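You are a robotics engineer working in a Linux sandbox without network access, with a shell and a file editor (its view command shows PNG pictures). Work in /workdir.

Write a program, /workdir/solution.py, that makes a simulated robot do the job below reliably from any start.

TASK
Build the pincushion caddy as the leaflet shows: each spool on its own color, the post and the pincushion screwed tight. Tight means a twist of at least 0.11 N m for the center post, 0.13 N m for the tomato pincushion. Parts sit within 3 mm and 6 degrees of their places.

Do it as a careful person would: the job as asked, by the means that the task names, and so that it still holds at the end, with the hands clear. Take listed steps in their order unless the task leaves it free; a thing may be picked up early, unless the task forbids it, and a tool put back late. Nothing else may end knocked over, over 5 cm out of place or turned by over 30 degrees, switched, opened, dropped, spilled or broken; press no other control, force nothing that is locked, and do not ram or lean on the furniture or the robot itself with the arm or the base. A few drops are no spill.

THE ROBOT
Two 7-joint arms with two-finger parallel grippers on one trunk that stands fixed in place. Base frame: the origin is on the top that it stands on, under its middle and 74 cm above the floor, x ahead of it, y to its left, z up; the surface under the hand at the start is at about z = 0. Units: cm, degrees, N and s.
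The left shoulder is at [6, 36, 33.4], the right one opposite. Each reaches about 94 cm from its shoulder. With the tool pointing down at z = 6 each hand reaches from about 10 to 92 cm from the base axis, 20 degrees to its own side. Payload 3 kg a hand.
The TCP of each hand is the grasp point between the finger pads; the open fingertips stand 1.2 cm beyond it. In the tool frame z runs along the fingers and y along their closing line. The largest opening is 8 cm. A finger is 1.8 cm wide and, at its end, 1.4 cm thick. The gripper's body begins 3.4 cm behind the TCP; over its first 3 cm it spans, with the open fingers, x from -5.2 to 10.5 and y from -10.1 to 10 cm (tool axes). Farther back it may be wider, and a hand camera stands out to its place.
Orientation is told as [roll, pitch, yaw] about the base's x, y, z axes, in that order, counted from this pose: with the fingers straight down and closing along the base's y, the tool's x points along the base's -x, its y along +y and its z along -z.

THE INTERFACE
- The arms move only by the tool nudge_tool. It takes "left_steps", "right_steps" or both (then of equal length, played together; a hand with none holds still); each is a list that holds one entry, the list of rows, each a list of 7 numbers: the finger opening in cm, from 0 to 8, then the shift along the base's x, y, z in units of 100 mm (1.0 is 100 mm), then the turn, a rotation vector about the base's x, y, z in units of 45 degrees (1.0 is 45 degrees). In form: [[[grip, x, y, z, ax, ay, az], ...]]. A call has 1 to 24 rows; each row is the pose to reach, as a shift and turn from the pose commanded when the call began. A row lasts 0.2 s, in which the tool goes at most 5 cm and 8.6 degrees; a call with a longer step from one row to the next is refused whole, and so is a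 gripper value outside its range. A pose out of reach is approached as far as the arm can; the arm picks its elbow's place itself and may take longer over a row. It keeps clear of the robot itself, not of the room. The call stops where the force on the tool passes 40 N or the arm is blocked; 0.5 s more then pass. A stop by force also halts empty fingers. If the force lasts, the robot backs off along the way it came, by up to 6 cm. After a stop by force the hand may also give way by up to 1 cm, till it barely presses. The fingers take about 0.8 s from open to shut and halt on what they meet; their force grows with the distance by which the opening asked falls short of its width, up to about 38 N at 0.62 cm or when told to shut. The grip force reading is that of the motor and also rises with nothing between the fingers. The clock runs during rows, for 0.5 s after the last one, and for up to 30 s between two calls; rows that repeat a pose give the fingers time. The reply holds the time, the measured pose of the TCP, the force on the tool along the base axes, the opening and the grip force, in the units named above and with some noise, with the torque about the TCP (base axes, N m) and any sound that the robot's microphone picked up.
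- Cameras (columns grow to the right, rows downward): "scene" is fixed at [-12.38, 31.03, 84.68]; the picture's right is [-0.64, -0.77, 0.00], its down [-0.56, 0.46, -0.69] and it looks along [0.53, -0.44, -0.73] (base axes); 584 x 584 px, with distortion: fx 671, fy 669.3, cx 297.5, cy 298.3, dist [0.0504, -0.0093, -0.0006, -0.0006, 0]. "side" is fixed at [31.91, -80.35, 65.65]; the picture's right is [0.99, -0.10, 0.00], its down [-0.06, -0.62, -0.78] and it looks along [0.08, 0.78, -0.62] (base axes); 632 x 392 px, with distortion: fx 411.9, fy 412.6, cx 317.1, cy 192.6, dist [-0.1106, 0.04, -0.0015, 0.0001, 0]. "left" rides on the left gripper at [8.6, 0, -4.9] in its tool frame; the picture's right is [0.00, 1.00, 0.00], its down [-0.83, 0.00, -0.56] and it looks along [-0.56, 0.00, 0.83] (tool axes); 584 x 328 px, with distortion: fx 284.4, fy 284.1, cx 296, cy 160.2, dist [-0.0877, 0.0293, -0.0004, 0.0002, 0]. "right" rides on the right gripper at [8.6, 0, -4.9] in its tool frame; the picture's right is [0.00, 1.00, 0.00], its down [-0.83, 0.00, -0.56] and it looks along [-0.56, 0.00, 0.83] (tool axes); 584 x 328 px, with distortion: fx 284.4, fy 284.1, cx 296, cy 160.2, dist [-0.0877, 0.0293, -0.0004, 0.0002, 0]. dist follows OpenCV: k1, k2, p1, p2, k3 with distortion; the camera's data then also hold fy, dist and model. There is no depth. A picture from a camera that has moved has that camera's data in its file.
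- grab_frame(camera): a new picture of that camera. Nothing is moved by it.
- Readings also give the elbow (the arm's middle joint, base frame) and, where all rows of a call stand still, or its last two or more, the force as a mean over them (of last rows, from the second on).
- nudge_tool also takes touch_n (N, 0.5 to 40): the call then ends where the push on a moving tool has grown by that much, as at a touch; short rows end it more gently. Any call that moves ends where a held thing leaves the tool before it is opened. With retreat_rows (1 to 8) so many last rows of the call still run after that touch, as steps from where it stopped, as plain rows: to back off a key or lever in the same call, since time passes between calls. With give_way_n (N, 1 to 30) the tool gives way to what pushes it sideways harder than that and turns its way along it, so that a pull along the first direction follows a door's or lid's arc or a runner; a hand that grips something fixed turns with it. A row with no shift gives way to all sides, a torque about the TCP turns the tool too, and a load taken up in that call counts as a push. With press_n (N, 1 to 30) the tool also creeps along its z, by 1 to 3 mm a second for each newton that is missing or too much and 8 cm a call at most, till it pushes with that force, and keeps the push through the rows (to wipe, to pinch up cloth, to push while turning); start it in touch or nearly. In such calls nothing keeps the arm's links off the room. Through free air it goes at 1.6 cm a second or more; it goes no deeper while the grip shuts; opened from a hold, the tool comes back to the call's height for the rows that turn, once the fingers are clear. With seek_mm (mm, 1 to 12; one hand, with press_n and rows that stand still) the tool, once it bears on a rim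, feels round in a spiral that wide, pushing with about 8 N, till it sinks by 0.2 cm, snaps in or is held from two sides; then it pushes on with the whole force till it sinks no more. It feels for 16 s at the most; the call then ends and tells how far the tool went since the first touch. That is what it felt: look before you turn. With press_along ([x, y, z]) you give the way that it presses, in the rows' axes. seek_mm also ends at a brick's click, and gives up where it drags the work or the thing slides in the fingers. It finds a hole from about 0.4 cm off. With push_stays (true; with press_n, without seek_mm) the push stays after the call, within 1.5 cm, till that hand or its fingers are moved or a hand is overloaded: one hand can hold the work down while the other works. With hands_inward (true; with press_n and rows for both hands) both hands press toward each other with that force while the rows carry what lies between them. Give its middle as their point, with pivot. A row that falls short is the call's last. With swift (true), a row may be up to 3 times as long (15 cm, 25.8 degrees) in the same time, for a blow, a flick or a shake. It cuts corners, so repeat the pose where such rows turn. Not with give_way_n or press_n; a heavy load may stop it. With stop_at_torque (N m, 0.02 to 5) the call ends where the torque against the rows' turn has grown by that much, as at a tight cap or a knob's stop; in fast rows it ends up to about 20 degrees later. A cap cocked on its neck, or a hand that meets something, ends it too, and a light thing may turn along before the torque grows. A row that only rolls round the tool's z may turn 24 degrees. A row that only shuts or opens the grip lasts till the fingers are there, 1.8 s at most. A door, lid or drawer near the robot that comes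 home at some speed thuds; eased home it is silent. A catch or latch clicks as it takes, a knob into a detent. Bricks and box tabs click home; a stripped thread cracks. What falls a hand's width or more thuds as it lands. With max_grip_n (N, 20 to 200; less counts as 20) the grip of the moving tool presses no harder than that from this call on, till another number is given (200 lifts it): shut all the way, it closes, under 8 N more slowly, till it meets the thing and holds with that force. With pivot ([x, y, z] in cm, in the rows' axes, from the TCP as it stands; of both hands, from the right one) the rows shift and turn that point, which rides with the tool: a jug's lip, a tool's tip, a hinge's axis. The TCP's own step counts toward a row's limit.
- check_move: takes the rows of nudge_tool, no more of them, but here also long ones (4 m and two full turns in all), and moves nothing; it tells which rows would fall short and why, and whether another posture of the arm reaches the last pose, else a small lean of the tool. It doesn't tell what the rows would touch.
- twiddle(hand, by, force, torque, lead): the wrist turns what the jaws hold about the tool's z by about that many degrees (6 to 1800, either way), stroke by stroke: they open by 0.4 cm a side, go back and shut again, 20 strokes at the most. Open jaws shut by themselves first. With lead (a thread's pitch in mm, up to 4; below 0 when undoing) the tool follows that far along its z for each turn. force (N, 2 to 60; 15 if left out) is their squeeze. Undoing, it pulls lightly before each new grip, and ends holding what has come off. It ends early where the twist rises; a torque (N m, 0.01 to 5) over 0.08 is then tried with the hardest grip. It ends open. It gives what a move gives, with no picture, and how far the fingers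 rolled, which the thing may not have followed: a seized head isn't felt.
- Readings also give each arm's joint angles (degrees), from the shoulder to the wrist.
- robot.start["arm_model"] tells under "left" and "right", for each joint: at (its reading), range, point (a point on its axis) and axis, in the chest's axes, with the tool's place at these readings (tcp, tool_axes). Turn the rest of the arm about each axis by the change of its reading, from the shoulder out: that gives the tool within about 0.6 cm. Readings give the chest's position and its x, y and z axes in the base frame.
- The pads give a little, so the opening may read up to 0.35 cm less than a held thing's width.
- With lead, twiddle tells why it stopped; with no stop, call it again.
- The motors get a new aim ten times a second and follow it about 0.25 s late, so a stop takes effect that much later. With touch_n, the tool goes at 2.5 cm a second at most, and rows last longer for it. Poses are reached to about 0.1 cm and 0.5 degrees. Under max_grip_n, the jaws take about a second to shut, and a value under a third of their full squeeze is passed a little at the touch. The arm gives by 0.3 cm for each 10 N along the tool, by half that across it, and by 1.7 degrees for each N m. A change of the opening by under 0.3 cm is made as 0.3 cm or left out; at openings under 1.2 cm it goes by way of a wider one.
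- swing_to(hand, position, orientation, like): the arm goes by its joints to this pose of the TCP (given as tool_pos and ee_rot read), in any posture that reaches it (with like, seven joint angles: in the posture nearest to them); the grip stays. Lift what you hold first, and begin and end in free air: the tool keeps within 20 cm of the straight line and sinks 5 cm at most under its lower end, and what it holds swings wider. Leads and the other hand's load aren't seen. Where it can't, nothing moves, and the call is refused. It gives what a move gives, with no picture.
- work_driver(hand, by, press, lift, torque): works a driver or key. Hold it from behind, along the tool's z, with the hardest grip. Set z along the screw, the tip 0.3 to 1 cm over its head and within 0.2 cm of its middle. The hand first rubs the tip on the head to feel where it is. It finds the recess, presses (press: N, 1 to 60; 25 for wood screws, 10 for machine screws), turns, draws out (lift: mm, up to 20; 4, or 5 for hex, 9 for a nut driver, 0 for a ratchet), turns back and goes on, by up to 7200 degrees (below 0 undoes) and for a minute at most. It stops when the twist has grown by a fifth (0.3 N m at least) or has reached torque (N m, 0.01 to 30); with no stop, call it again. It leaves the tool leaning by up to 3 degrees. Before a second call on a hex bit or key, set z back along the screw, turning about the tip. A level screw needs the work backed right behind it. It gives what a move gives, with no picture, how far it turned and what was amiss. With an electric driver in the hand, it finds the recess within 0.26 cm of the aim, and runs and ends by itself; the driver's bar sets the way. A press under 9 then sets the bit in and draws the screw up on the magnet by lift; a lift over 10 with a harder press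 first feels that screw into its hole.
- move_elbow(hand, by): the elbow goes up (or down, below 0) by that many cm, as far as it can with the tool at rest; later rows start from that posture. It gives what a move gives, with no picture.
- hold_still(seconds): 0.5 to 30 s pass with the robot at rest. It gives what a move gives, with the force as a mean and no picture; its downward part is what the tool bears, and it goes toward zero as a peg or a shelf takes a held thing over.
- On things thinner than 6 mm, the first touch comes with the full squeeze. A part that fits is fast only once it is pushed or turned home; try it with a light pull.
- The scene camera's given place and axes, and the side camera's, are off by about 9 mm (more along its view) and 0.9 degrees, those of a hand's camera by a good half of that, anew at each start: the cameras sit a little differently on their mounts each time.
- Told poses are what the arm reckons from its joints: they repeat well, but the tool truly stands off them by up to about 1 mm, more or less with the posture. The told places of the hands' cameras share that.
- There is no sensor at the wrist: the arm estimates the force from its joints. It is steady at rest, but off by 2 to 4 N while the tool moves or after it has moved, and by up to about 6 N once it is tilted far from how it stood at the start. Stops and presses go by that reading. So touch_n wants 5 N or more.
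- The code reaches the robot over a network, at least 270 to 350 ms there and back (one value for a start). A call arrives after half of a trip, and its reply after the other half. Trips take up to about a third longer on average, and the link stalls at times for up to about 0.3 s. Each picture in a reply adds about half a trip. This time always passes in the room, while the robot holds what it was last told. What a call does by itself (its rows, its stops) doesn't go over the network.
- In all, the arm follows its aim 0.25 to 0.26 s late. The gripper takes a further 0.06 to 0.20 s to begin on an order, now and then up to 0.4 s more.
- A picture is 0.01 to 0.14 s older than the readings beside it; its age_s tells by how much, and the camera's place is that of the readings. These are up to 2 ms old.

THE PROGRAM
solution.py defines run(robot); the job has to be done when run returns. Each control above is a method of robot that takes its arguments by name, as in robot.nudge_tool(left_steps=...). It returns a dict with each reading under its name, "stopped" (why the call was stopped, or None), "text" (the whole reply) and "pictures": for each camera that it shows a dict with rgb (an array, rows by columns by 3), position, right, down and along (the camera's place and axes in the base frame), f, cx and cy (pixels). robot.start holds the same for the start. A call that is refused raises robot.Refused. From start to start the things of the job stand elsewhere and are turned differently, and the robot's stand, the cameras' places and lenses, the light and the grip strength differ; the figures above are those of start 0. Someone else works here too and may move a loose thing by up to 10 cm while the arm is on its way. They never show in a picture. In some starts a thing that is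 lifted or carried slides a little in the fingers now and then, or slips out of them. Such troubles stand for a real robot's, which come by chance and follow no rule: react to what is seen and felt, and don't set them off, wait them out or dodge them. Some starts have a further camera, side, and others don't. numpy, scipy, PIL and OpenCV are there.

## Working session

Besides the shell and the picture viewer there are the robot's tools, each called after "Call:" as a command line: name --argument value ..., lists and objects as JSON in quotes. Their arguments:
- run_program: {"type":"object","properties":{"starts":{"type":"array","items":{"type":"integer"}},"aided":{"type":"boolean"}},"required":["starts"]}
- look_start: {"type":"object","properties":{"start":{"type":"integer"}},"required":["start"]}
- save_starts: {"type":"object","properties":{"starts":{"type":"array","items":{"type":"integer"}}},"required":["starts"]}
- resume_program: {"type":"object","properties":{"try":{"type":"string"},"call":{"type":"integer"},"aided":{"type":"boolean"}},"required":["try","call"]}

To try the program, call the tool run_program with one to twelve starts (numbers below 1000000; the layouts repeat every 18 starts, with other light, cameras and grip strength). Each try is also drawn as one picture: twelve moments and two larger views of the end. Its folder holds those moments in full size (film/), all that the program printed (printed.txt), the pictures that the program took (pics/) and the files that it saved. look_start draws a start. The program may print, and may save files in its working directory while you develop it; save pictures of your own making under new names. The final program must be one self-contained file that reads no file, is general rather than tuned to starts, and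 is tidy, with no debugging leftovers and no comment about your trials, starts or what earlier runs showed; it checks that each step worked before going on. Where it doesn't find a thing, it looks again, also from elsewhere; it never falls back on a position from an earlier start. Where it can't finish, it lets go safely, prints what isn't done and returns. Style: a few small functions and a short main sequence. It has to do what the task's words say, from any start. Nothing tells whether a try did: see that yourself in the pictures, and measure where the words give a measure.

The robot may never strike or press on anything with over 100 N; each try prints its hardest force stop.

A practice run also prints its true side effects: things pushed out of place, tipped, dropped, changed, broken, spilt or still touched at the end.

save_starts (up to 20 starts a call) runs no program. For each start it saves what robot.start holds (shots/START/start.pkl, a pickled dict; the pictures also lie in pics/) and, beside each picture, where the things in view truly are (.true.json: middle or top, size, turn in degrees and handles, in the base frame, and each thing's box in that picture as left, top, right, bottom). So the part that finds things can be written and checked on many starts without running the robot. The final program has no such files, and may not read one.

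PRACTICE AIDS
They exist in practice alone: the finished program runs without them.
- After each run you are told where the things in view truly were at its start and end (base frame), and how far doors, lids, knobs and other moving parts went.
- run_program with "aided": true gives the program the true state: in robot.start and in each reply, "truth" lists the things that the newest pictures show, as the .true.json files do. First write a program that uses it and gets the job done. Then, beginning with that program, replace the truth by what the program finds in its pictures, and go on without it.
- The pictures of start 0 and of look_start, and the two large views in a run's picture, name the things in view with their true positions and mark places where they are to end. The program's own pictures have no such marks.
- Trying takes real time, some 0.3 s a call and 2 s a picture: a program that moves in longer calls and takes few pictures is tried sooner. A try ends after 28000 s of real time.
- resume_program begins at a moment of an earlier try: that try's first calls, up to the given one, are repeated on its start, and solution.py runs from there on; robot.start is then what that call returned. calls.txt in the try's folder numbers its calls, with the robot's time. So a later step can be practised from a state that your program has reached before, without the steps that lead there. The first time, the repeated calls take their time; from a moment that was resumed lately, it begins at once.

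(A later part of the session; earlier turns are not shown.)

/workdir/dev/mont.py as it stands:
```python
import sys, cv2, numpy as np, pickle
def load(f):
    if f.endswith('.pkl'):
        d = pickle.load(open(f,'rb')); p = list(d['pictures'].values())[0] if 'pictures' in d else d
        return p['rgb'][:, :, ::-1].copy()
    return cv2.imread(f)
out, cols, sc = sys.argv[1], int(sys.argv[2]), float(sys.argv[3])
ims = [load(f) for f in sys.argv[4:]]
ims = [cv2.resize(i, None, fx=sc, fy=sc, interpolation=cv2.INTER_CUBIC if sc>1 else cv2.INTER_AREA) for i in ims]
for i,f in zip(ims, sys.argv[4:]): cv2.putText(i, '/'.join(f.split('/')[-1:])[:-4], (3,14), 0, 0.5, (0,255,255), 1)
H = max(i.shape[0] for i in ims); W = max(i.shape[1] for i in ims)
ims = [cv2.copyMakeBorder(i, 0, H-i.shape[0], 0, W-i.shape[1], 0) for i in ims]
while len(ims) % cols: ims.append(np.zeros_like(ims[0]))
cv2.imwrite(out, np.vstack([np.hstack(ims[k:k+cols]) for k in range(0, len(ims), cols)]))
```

Call:
run_program --starts '[22,25,26,27,28,29,30,31,33,34,35,37]' --aided true

```text
start 22: the program ran to its end; ended at 112 s after 71 calls; force stops 0; side effects: none; picture: runs/017_start22/film.png
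truly, at the start (base frame, cm): silk spool middle [43.8, 21.9, 3.2], turned -12.0 degrees; silk spool middle [21.9, 8.9, 3.2], turned -172.0 degrees; silk spool middle [16.0, 27.3, 1.4], turned -97.0 degrees; silk spool middle [25.2, 17.9, 3.2], turned -125.0 degrees; petal plate middle [37.2, -24.3, 2.5], turned -89.0 degrees; center post middle [38.7, -33.4, 4.2], turned -53.0 degrees; tomato pincushion middle [22.1, -27.7, 3.1], turned -32.0 degrees; caddy leaflet middle [58.3, 5.3, 13.3], turned -94.0 degrees; caddy spool board middle [32.0, 15.5, 0.5], turned -90.0 degrees; caddy base middle [32.0, -4.0, 3.8], turned -90.0 degrees; caddy cutting mat middle [32.0, -4.0, 0.2], turned -90.0 degrees; caddy parts board middle [32.2, -24.9, 1.1], turned -89.0 degrees
truly, at the end (base frame, cm): silk spool middle [43.8, 21.9, 3.2], turned -12.0 degrees; silk spool middle [21.9, 8.9, 3.2], turned -172.0 degrees; silk spool middle [16.0, 27.3, 1.4], turned -97.0 degrees; silk spool middle [25.2, 17.9, 3.2], turned -125.0 degrees; petal plate middle [37.2, -24.3, 2.5], turned -89.0 degrees; center post middle [38.7, -33.4, 4.2], turned -53.0 degrees; tomato pincushion middle [22.1, -27.7, 3.1], turned -32.0 degrees; caddy parts board middle [32.2, -24.9, 1.1], turned -89.0 degrees; caddy base middle [32.0, -4.0, 3.8], turned -90.0 degrees; caddy cutting mat middle [32.0, -4.0, 0.2], turned -90.0 degrees
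left 0 0.57 right 0 0.36

start 25: the program ran to its end; ended at 113 s after 71 calls; force stops 0; side effects: none; picture: runs/017_start25/film.png
truly, at the start (base frame, cm): silk spool middle [43.3, 27.3, 3.2], turned -97.0 degrees; silk spool middle [21.1, 26.1, 3.2], turned -34.0 degrees; silk spool middle [24.0, 12.8, 3.2], turned -86.0 degrees; silk spool middle [37.3, 20.7, 3.2], turned 100.0 degrees; petal plate middle [37.0, -20.0, 2.5], turned -89.0 degrees; center post middle [43.7, -6.8, 1.4], turned 0.0 degrees; tomato pincushion middle [25.6, -27.4, 3.1], turned 15.0 degrees; caddy leaflet middle [59.8, -0.9, 13.3], turned -94.0 degrees; caddy parts board middle [32.1, -20.5, 1.1], turned -89.0 degrees; caddy spool board middle [32.0, 20.5, 0.5], turned -90.0 degrees; caddy base middle [32.0, 1.0, 3.8], turned -90.0 degrees
truly, at the end (base frame, cm): silk spool middle [43.3, 27.3, 3.2], turned -97.0 degrees; silk spool middle [21.1, 26.1, 3.2], turned -34.0 degrees; silk spool middle [24.0, 12.8, 3.2], turned -86.0 degrees; silk spool middle [37.3, 20.7, 3.2], turned 100.0 degrees; petal plate middle [37.0, -20.0, 2.5], turned -89.0 degrees; center post middle [43.7, -6.8, 1.4], turned 0.0 degrees; tomato pincushion middle [25.6, -27.4, 3.1], turned 15.0 degrees; caddy parts board middle [32.1, -20.5, 1.1], turned -89.0 degrees; caddy base middle [32.0, 1.0, 3.8], turned -90.0 degrees; caddy cutting mat middle [32.0, 1.0, 0.2], turned -90.0 degrees; caddy leaflet middle [59.8, -0.9, 13.3], turned -94.0 degrees
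left 0 0.59 right 0 0.33

start 26: the program ran to its end; ended at 115 s after 71 calls; force stops 0; side effects: none; picture: runs/017_start26/film.png
truly, at the start (base frame, cm): silk spool middle [43.9, 12.9, 1.7], turned -179.0 degrees; silk spool middle [35.6, 38.0, 1.4], turned -173.0 degrees; silk spool middle [23.8, 20.6, 3.2], turned -64.0 degrees; silk spool middle [40.5, 22.5, 3.2], turned -77.0 degrees; petal plate middle [37.0, -15.7, 2.5], turned -94.0 degrees; center post middle [30.1, -23.5, 4.2], turned -46.0 degrees; tomato pincushion middle [21.6, -20.2, 3.1], turned 95.0 degrees; caddy leaflet middle [61.3, 8.1, 13.3], turned -88.0 degrees; caddy spool board middle [32.0, 25.5, 0.5], turned -90.0 degrees; caddy base middle [32.0, 6.0, 3.8], turned -90.0 degrees; caddy cutting mat middle [32.0, 6.0, 0.2], turned -90.0 degrees
truly, at the end (base frame, cm): silk spool middle [43.9, 12.9, 1.7], turned -179.0 degrees; silk spool middle [35.6, 38.0, 1.4], turned -173.0 degrees; silk spool middle [23.8, 20.6, 3.2], turned -64.0 degrees; silk spool middle [40.5, 22.5, 3.2], turned -77.0 degrees; petal plate middle [37.0, -15.7, 2.5], turned -94.0 degrees; center post middle [30.1, -23.5, 4.2], turned -46.0 degrees; tomato pincushion middle [21.6, -20.2, 3.1], turned 95.0 degrees; caddy parts board middle [32.0, -15.8, 1.1], turned -94.0 degrees; caddy base middle [32.0, 6.0, 3.8], turned -90.0 degrees; caddy cutting mat middle [32.0, 6.0, 0.2], turned -90.0 degrees
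left 0 0.67 right 0 0.25

start 27: the program ran to its end; ended at 110 s after 71 calls; force stops 0; side effects: none; picture: runs/017_start27/film.png
truly, at the start (base frame, cm): silk spool middle [32.5, 20.2, 3.2], turned 16.0 degrees; silk spool middle [24.1, 22.3, 3.2], turned -119.0 degrees; silk spool middle [25.9, 7.1, 3.2], turned -161.0 degrees; silk spool middle [39.3, 18.8, 3.2], turned 44.0 degrees; petal plate middle [37.4, -23.1, 2.5], turned -90.0 degrees; center post middle [21.7, -15.4, 4.2], turned -101.0 degrees; tomato pincushion middle [21.7, -23.6, 3.1], turned 145.0 degrees; caddy leaflet middle [59.4, -5.1, 13.3], turned -87.0 degrees; caddy spool board middle [32.1, 16.2, 0.5], turned -92.0 degrees; caddy base middle [32.0, -4.0, 3.8], turned -90.0 degrees; caddy cutting mat middle [32.0, -4.0, 0.2], turned -90.0 degrees; caddy parts board middle [32.4, -23.6, 1.1], turned -90.0 degrees
truly, at the end (base frame, cm): silk spool middle [32.5, 20.2, 3.2], turned 16.0 degrees; silk spool middle [24.1, 22.3, 3.2], turned -119.0 degrees; silk spool middle [25.9, 7.1, 3.2], turned -161.0 degrees; silk spool middle [39.3, 18.8, 3.2], turned 44.0 degrees; petal plate middle [37.4, -23.1, 2.5], turned -90.0 degrees; center post middle [21.7, -15.4, 4.2], turned -101.0 degrees; tomato pincushion middle [21.7, -23.6, 3.1], turned 145.0 degrees; caddy parts board middle [32.4, -23.6, 1.1], turned -90.0 degrees; caddy base middle [32.0, -4.0, 3.8], turned -90.0 degrees; caddy cutting mat middle [32.0, -4.0, 0.2], turned -90.0 degrees; caddy leaflet middle [59.4, -5.1, 13.3], turned -87.0 degrees
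left 0 0.58 right 0 0.36

start 28: the program ran to its end; ended at 117 s after 71 calls; force stops 0; side effects: none; picture: runs/017_start28/film.png
truly, at the start (base frame, cm): silk spool middle [43.1, 22.6, 3.2], turned -137.0 degrees; silk spool middle [30.6, 23.2, 3.2], turned -9.0 degrees; silk spool middle [16.6, 24.3, 1.4], turned -89.0 degrees; silk spool middle [15.7, 4.9, 1.4], turned 112.0 degrees; petal plate middle [37.0, -23.0, 2.5], turned -90.0 degrees; center post middle [15.0, -24.3, 1.1], turned -92.0 degrees; tomato pincushion middle [20.8, -12.4, 2.4], turned -113.0 degrees; caddy leaflet middle [58.9, -7.7, 13.3], turned -90.0 degrees; caddy spool board middle [32.1, 15.4, 0.5], turned -90.0 degrees; caddy parts board middle [32.0, -23.5, 1.1], turned -90.0 degrees; caddy base middle [32.0, -4.0, 3.8], turned -90.0 degrees; caddy cutting mat middle [32.0, -4.0, 0.2], turned -90.0 degrees
truly, at the end (base frame, cm): silk spool middle [43.1, 22.6, 3.2], turned -137.0 degrees; silk spool middle [30.6, 23.2, 3.2], turned -9.0 degrees; silk spool middle [16.6, 24.3, 1.4], turned -89.0 degrees; silk spool middle [15.7, 4.9, 1.4], turned 112.0 degrees; petal plate middle [37.0, -23.0, 2.5], turned -90.0 degrees; center post middle [15.0, -24.3, 1.1], turned -92.0 degrees; tomato pincushion middle [20.8, -12.4, 2.4], turned -113.0 degrees; caddy parts board middle [32.0, -23.5, 1.1], turned -90.0 degrees; caddy base middle [32.0, -4.0, 3.8], turned -90.0 degrees; caddy cutting mat middle [32.0, -4.0, 0.2], turned -90.0 degrees; caddy leaflet middle [58.9, -7.7, 13.3], turned -90.0 degrees
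left 0 0.58 right 0 0.36

start 29: the program ran to its end; ended at 114 s after 72 calls; force stops 0; side effects: none; picture: runs/017_start29/film.png
truly, at the start (base frame, cm): silk spool middle [33.5, 29.3, 3.2], turned -155.0 degrees; silk spool middle [18.7, 33.8, 1.4], turned -10.0 degrees; silk spool middle [32.6, 19.3, 3.2], turned 52.0 degrees; silk spool middle [25.1, 28.0, 3.2], turned 165.0 degrees; petal plate middle [27.0, -18.0, 2.5], turned -90.0 degrees; center post middle [38.4, -24.4, 1.1], turned 89.0 degrees; tomato pincushion middle [12.0, -18.1, 3.1], turned -131.0 degrees; caddy leaflet middle [49.6, 3.9, 13.3], turned -88.0 degrees; caddy spool board middle [22.0, 20.5, 0.5], turned -90.0 degrees; caddy parts board middle [22.0, -18.5, 1.1], turned -90.0 degrees
truly, at the end (base frame, cm): silk spool middle [33.5, 29.3, 3.2], turned -155.0 degrees; silk spool middle [18.7, 33.8, 1.4], turned -10.0 degrees; silk spool middle [32.6, 19.3, 3.2], turned 52.0 degrees; silk spool middle [25.1, 28.0, 3.2], turned 165.0 degrees; petal plate middle [27.0, -18.0, 2.5], turned -90.0 degrees; center post middle [38.4, -24.4, 1.1], turned 89.0 degrees; tomato pincushion middle [12.0, -18.1, 3.1], turned -131.0 degrees; caddy parts board middle [22.0, -18.5, 1.1], turned -90.0 degrees; caddy base middle [22.0, 1.0, 3.8], turned -90.0 degrees; caddy cutting mat middle [22.0, 1.0, 0.2], turned -90.0 degrees
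left 0 0.81 right 0 0.46

start 30: the program ran to its end; ended at 114 s after 71 calls; force stops 0; side effects: none; picture: runs/017_start30/film.png
truly, at the start (base frame, cm): silk spool middle [21.8, 29.1, 1.4], turned 5.0 degrees; silk spool middle [20.6, 20.3, 3.2], turned 62.0 degrees; silk spool middle [31.8, 20.4, 3.2], turned -179.0 degrees; silk spool middle [43.6, 11.9, 3.2], turned 130.0 degrees; petal plate middle [37.2, -23.2, 2.5], turned -90.0 degrees; center post middle [20.4, -16.5, 4.2], turned 60.0 degrees; tomato pincushion middle [23.7, -22.8, 3.1], turned 150.0 degrees; caddy leaflet middle [60.4, -10.0, 13.3], turned -89.0 degrees; caddy spool board middle [32.0, 15.5, 0.5], turned -90.0 degrees; caddy parts board middle [32.2, -23.7, 1.1], turned -90.0 degrees; caddy base middle [32.0, -4.0, 3.8], turned -90.0 degrees; caddy cutting mat middle [32.0, -4.0, 0.2], turned -90.0 degrees
truly, at the end (base frame, cm): silk spool middle [21.8, 29.1, 1.4], turned 5.0 degrees; silk spool middle [20.6, 20.3, 3.2], turned 62.0 degrees; silk spool middle [31.8, 20.4, 3.2], turned -179.0 degrees; silk spool middle [43.6, 11.9, 3.2], turned 130.0 degrees; petal plate middle [37.2, -23.2, 2.5], turned -90.0 degrees; center post middle [20.4, -16.5, 4.2], turned 60.0 degrees; tomato pincushion middle [23.7, -22.8, 3.1], turned 150.0 degrees; caddy parts board middle [32.2, -23.7, 1.1], turned -90.0 degrees; caddy base middle [32.0, -4.0, 3.8], turned -90.0 degrees; caddy cutting mat middle [32.0, -4.0, 0.2], turned -90.0 degrees; caddy leaflet middle [60.4, -10.0, 13.3], turned -89.0 degrees
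left 0 0.57 right 0 0.36

start 31: the program ran to its end; ended at 119 s after 71 calls; force stops 0; side effects: none; picture: runs/017_start31/film.png
truly, at the start (base frame, cm): silk spool middle [41.3, 24.1, 3.2], turned -111.0 degrees; silk spool middle [26.8, 8.0, 1.7], turned -180.0 degrees; silk spool middle [42.5, 16.7, 3.2], turned -50.0 degrees; silk spool middle [28.4, 28.7, 3.2], turned 44.0 degrees; petal plate middle [36.8, -20.0, 2.5], turned -91.0 degrees; center post middle [34.3, -12.6, 4.2], turned -179.0 degrees; tomato pincushion middle [21.0, -22.6, 3.1], turned -102.0 degrees; caddy leaflet middle [59.1, -6.0, 13.3], turned -97.0 degrees; caddy parts board middle [31.8, -20.3, 1.1], turned -91.0 degrees; caddy spool board middle [32.0, 20.5, 0.5], turned -90.0 degrees
truly, at the end (base frame, cm): silk spool middle [41.3, 24.1, 3.2], turned -111.0 degrees; silk spool middle [26.8, 8.0, 1.7], turned -180.0 degrees; silk spool middle [42.5, 16.7, 3.2], turned -50.0 degrees; silk spool middle [28.4, 28.7, 3.2], turned 44.0 degrees; petal plate middle [36.8, -20.0, 2.5], turned -91.0 degrees; center post middle [34.3, -12.6, 4.2], turned -179.0 degrees; tomato pincushion middle [21.0, -22.6, 3.1], turned -102.0 degrees; caddy parts board middle [31.8, -20.3, 1.1], turned -91.0 degrees; caddy base middle [32.0, 1.0, 3.8], turned -90.0 degrees; caddy cutting mat middle [32.0, 1.0, 0.2], turned -90.0 degrees; caddy leaflet middle [59.1, -6.0, 13.3], turned -97.0 degrees
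left 0 0.59 right 0 0.33

start 33: the program ran to its end; ended at 108 s after 71 calls; force stops 0; side effects: none; picture: runs/017_start33/film.png
truly, at the start (base frame, cm): silk spool middle [40.8, 12.7, 3.2], turned 159.0 degrees; silk spool middle [20.8, 4.7, 1.7], turned 154.0 degrees; silk spool middle [21.6, 20.3, 3.2], turned 154.0 degrees; silk spool middle [29.0, 9.4, 3.2], turned 20.0 degrees; petal plate middle [37.0, -23.0, 2.5], turned -90.0 degrees; center post middle [14.0, -19.8, 1.1], turned -94.0 degrees; tomato pincushion middle [34.8, -32.7, 3.1], turned -169.0 degrees; caddy leaflet middle [59.5, -6.4, 13.3], turned -91.0 degrees; caddy parts board middle [32.0, -23.5, 1.1], turned -90.0 degrees; caddy spool board middle [32.3, 16.1, 0.5], turned -95.0 degrees; caddy base middle [32.0, -4.0, 3.8], turned -90.0 degrees; caddy cutting mat middle [32.0, -4.0, 0.2], turned -90.0 degrees
truly, at the end (base frame, cm): silk spool middle [40.8, 12.7, 3.2], turned 159.0 degrees; silk spool middle [20.8, 4.7, 1.7], turned 154.0 degrees; silk spool middle [21.6, 20.3, 3.2], turned 154.0 degrees; silk spool middle [29.0, 9.4, 3.2], turned 20.0 degrees; petal plate middle [37.0, -23.0, 2.5], turned -90.0 degrees; center post middle [14.0, -19.8, 1.1], turned -94.0 degrees; tomato pincushion middle [34.8, -32.7, 3.1], turned -169.0 degrees; caddy parts board middle [32.0, -23.5, 1.1], turned -90.0 degrees; caddy base middle [32.0, -4.0, 3.8], turned -90.0 degrees; caddy cutting mat middle [32.0, -4.0, 0.2], turned -90.0 degrees; caddy leaflet middle [59.5, -6.4, 13.3], turned -91.0 degrees
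left 0 0.57 right 0 0.36

start 34: the program ran to its end; ended at 111 s after 71 calls; force stops 0; side effects: none; picture: runs/017_start34/film.png
truly, at the start (base frame, cm): silk spool middle [42.2, 25.8, 1.4], turned 94.0 degrees; silk spool middle [21.5, 7.8, 1.7], turned 176.0 degrees; silk spool middle [37.1, 20.3, 3.2], turned -14.0 degrees; silk spool middle [21.7, 27.6, 3.2], turned -116.0 degrees; petal plate middle [32.0, -18.0, 2.5], turned -90.0 degrees; center post middle [17.4, -15.7, 4.2], turned 21.0 degrees; tomato pincushion middle [26.8, -26.6, 3.1], turned 172.0 degrees; caddy leaflet middle [54.6, -4.1, 13.3], turned -87.0 degrees; caddy spool board middle [27.2, 20.8, 0.5], turned -92.0 degrees
truly, at the end (base frame, cm): silk spool middle [42.2, 25.8, 1.4], turned 94.0 degrees; silk spool middle [21.5, 7.8, 1.7], turned 176.0 degrees; silk spool middle [37.1, 20.3, 3.2], turned -14.0 degrees; silk spool middle [21.7, 27.6, 3.2], turned -116.0 degrees; petal plate middle [32.0, -18.0, 2.5], turned -90.0 degrees; center post middle [17.4, -15.7, 4.2], turned 21.0 degrees; tomato pincushion middle [26.8, -26.6, 3.1], turned 172.0 degrees; caddy parts board middle [27.0, -18.5, 1.1], turned -90.0 degrees; caddy base middle [27.0, 1.0, 3.8], turned -90.0 degrees; caddy cutting mat middle [27.0, 1.0, 0.2], turned -90.0 degrees; caddy leaflet middle [54.6, -4.1, 13.3], turned -87.0 degrees
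left 0 0.69 right 0 0.39

start 35: the program ran to its end; ended at 111 s after 71 calls; force stops 0; side effects: none; picture: runs/017_start35/film.png
truly, at the start (base frame, cm): silk spool middle [24.8, 17.3, 3.2], turned -169.0 degrees; silk spool middle [31.0, 27.5, 3.2], turned -16.0 degrees; silk spool middle [42.8, 34.3, 3.2], turned -141.0 degrees; silk spool middle [16.2, 28.4, 1.4], turned 97.0 degrees; petal plate middle [37.0, -13.0, 2.5], turned -90.0 degrees; center post middle [40.2, -6.5, 4.2], turned -92.0 degrees; tomato pincushion middle [27.7, -22.5, 3.1], turned 32.0 degrees; caddy leaflet middle [60.0, 4.7, 13.3], turned -94.0 degrees; caddy spool board middle [32.0, 25.5, 0.5], turned -90.0 degrees; caddy parts board middle [32.0, -13.5, 1.1], turned -90.0 degrees; caddy base middle [32.0, 6.0, 3.8], turned -90.0 degrees; caddy cutting mat middle [32.0, 6.0, 0.2], turned -90.0 degrees
truly, at the end (base frame, cm): silk spool middle [24.8, 17.3, 3.2], turned -169.0 degrees; silk spool middle [31.0, 27.5, 3.2], turned -16.0 degrees; silk spool middle [42.8, 34.3, 3.2], turned -141.0 degrees; silk spool middle [16.2, 28.4, 1.4], turned 97.0 degrees; petal plate middle [37.0, -13.0, 2.5], turned -90.0 degrees; center post middle [40.2, -6.5, 4.2], turned -92.0 degrees; tomato pincushion middle [27.7, -22.5, 3.1], turned 32.0 degrees; caddy parts board middle [32.0, -13.5, 1.1], turned -90.0 degrees; caddy base middle [32.0, 6.0, 3.8], turned -90.0 degrees; caddy cutting mat middle [32.0, 6.0, 0.2], turned -90.0 degrees; caddy leaflet middle [60.0, 4.7, 13.3], turned -94.0 degrees
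left 0 0.67 right 0 0.25

start 37: the program ran to its end; ended at 111 s after 71 calls; force stops 0; side effects: none; picture: runs/017_start37/film.png
truly, at the start (base frame, cm): silk spool middle [38.1, 28.0, 1.4], turned 172.0 degrees; silk spool middle [17.8, 10.2, 3.2], turned 8.0 degrees; silk spool middle [26.8, 16.3, 3.2], turned 94.0 degrees; silk spool middle [19.0, 16.9, 3.2], turned 30.0 degrees; petal plate middle [32.0, -23.0, 2.5], turned -90.0 degrees; center post middle [18.2, -26.8, 2.1], turned -53.0 degrees; tomato pincushion middle [16.7, -23.6, 3.1], turned 100.0 degrees; caddy leaflet middle [55.1, -8.1, 13.3], turned -91.0 degrees; caddy parts board middle [27.0, -23.5, 1.1], turned -90.0 degrees; caddy base middle [27.0, -4.0, 3.8], turned -90.0 degrees; caddy cutting mat middle [27.0, -4.0, 0.2], turned -90.0 degrees
truly, at the end (base frame, cm): silk spool middle [38.1, 28.0, 1.4], turned 172.0 degrees; silk spool middle [17.8, 10.2, 3.2], turned 8.0 degrees; silk spool middle [26.8, 16.3, 3.2], turned 94.0 degrees; silk spool middle [19.0, 16.9, 3.2], turned 30.0 degrees; petal plate middle [32.0, -23.0, 2.5], turned -90.0 degrees; center post middle [18.2, -26.8, 2.1], turned -53.0 degrees; tomato pincushion middle [16.7, -23.6, 3.1], turned 100.0 degrees; caddy parts board middle [27.0, -23.5, 1.1], turned -90.0 degrees; caddy base middle [27.0, -4.0, 3.8], turned -90.0 degrees; caddy cutting mat middle [27.0, -4.0, 0.2], turned -90.0 degrees; caddy leaflet middle [55.1, -8.1, 13.3], turned -91.0 degrees
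left 0 0.63 right 0 0.52
```

```bash
cd /workdir; python3 dev/mont.py view/a.png 4 0.75 $(for d in runs/01[567]*; do [ -f $d/log.pkl ] && ls $d/pics/*_left.png | sed -n '2p'; done)
```

```text
(no output)
```

View /workdir/view/a.png

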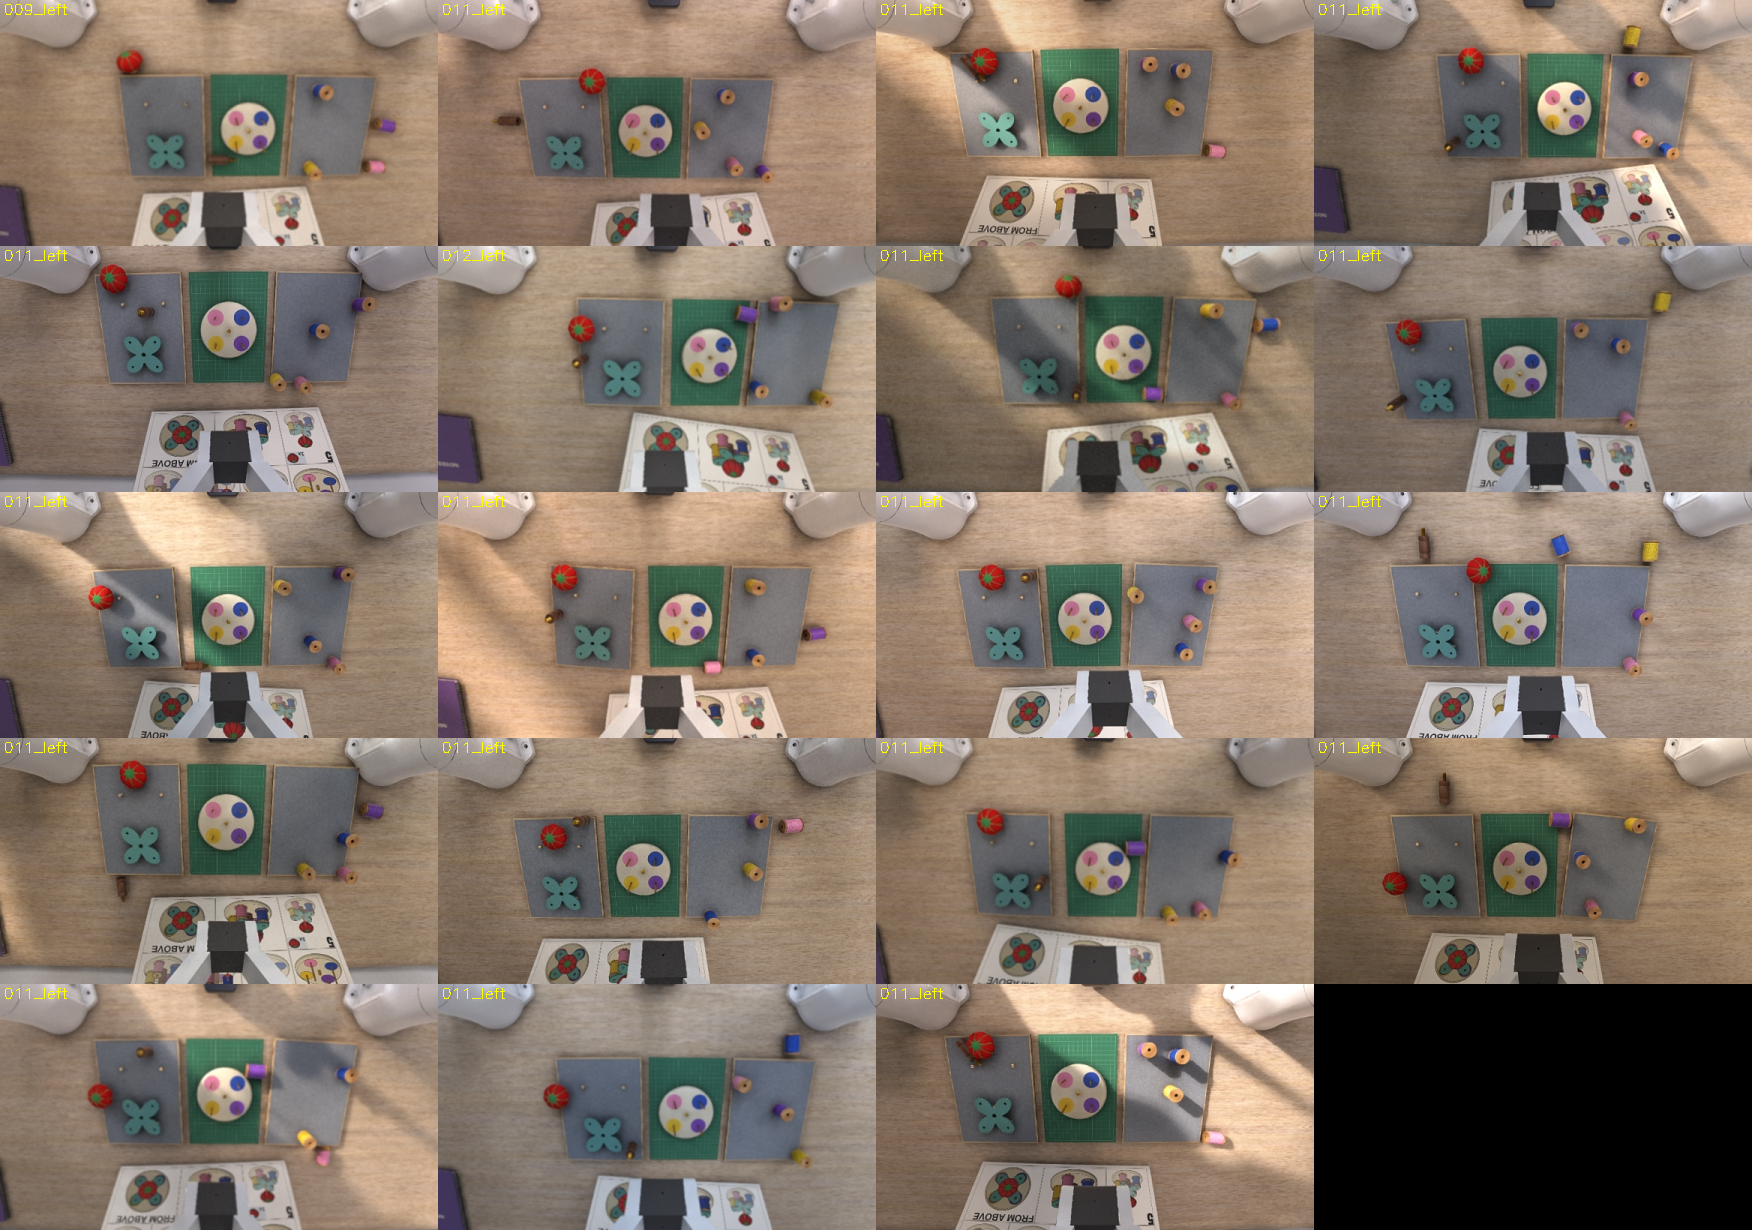

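```bash
cd /workdir; python3 - <<'E'
import pickle,glob,numpy as np
from scipy.spatial.transform import Rotation
np.set_printoptions(suppress=True,precision=2,linewidth=170)
rows=[]
for f in sorted(glob.glob('runs/01[567]*/log.pkl')):
    d=pickle.load(open(f,'rb'))
    for s in('left','right'):
        c=d['cam'][s]; p=[e for e in d['log'] if e['side']==s][0]['pic']
        N=np.array([[0, 1, 0], [-0.827, 0, -0.5623], [-0.5623, 0, 0.827]]).T
        rows.append(np.r_[c[:3,3],Rotation.from_matrix(N.T@c[:3,:3]).as_rotvec(degrees=True),p['f'],p['rgb'].shape[:2]])
rows=np.array(rows); print(rows.min(0)); print(rows.max(0)); print(rows[:8])
E
python3 dev/mont.py view/a.png 2 1.5 runs/012_start8/pics/*_right.png >/dev/null; ls runs/012_start8/pics | grep png | tr '\n' ' '
```

```text
[  8.49  -0.12  -5.01  -0.13  -0.09  -0.17 284.4  328.   584.  ]
[  8.72   0.12  -4.86   0.1    0.12   0.11 284.4  328.   584.  ]
[[  8.49   0.08  -4.95   0.01   0.08   0.01 284.4  328.   584.  ]
 [  8.65   0.01  -4.89  -0.01   0.11  -0.01 284.4  328.   584.  ]
 [  8.58  -0.11  -4.95   0.05   0.01   0.   284.4  328.   584.  ]
 [  8.59   0.    -4.89  -0.03   0.02  -0.01 284.4  328.   584.  ]
 [  8.68  -0.03  -4.94   0.1    0.01   0.02 284.4  328.   584.  ]
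 [  8.56  -0.04  -4.89   0.06   0.     0.01 284.4  328.   584.  ]
 [  8.68   0.07  -4.98  -0.1    0.12  -0.01 284.4  328.   584.  ]
 [  8.6   -0.05  -4.86  -0.13   0.09  -0.03 284.4  328.   584.  ]]
083_right.png 085_right.png 088_right.png 094_right.png 096_right.png 099_right.png 101_right.png 106_right.png 109_right.png 112_right.png 120_left.png 123_left.png 125_left.png 131_left.png 133_left.png 136_left.png 139_left.png 142_left.png 
```

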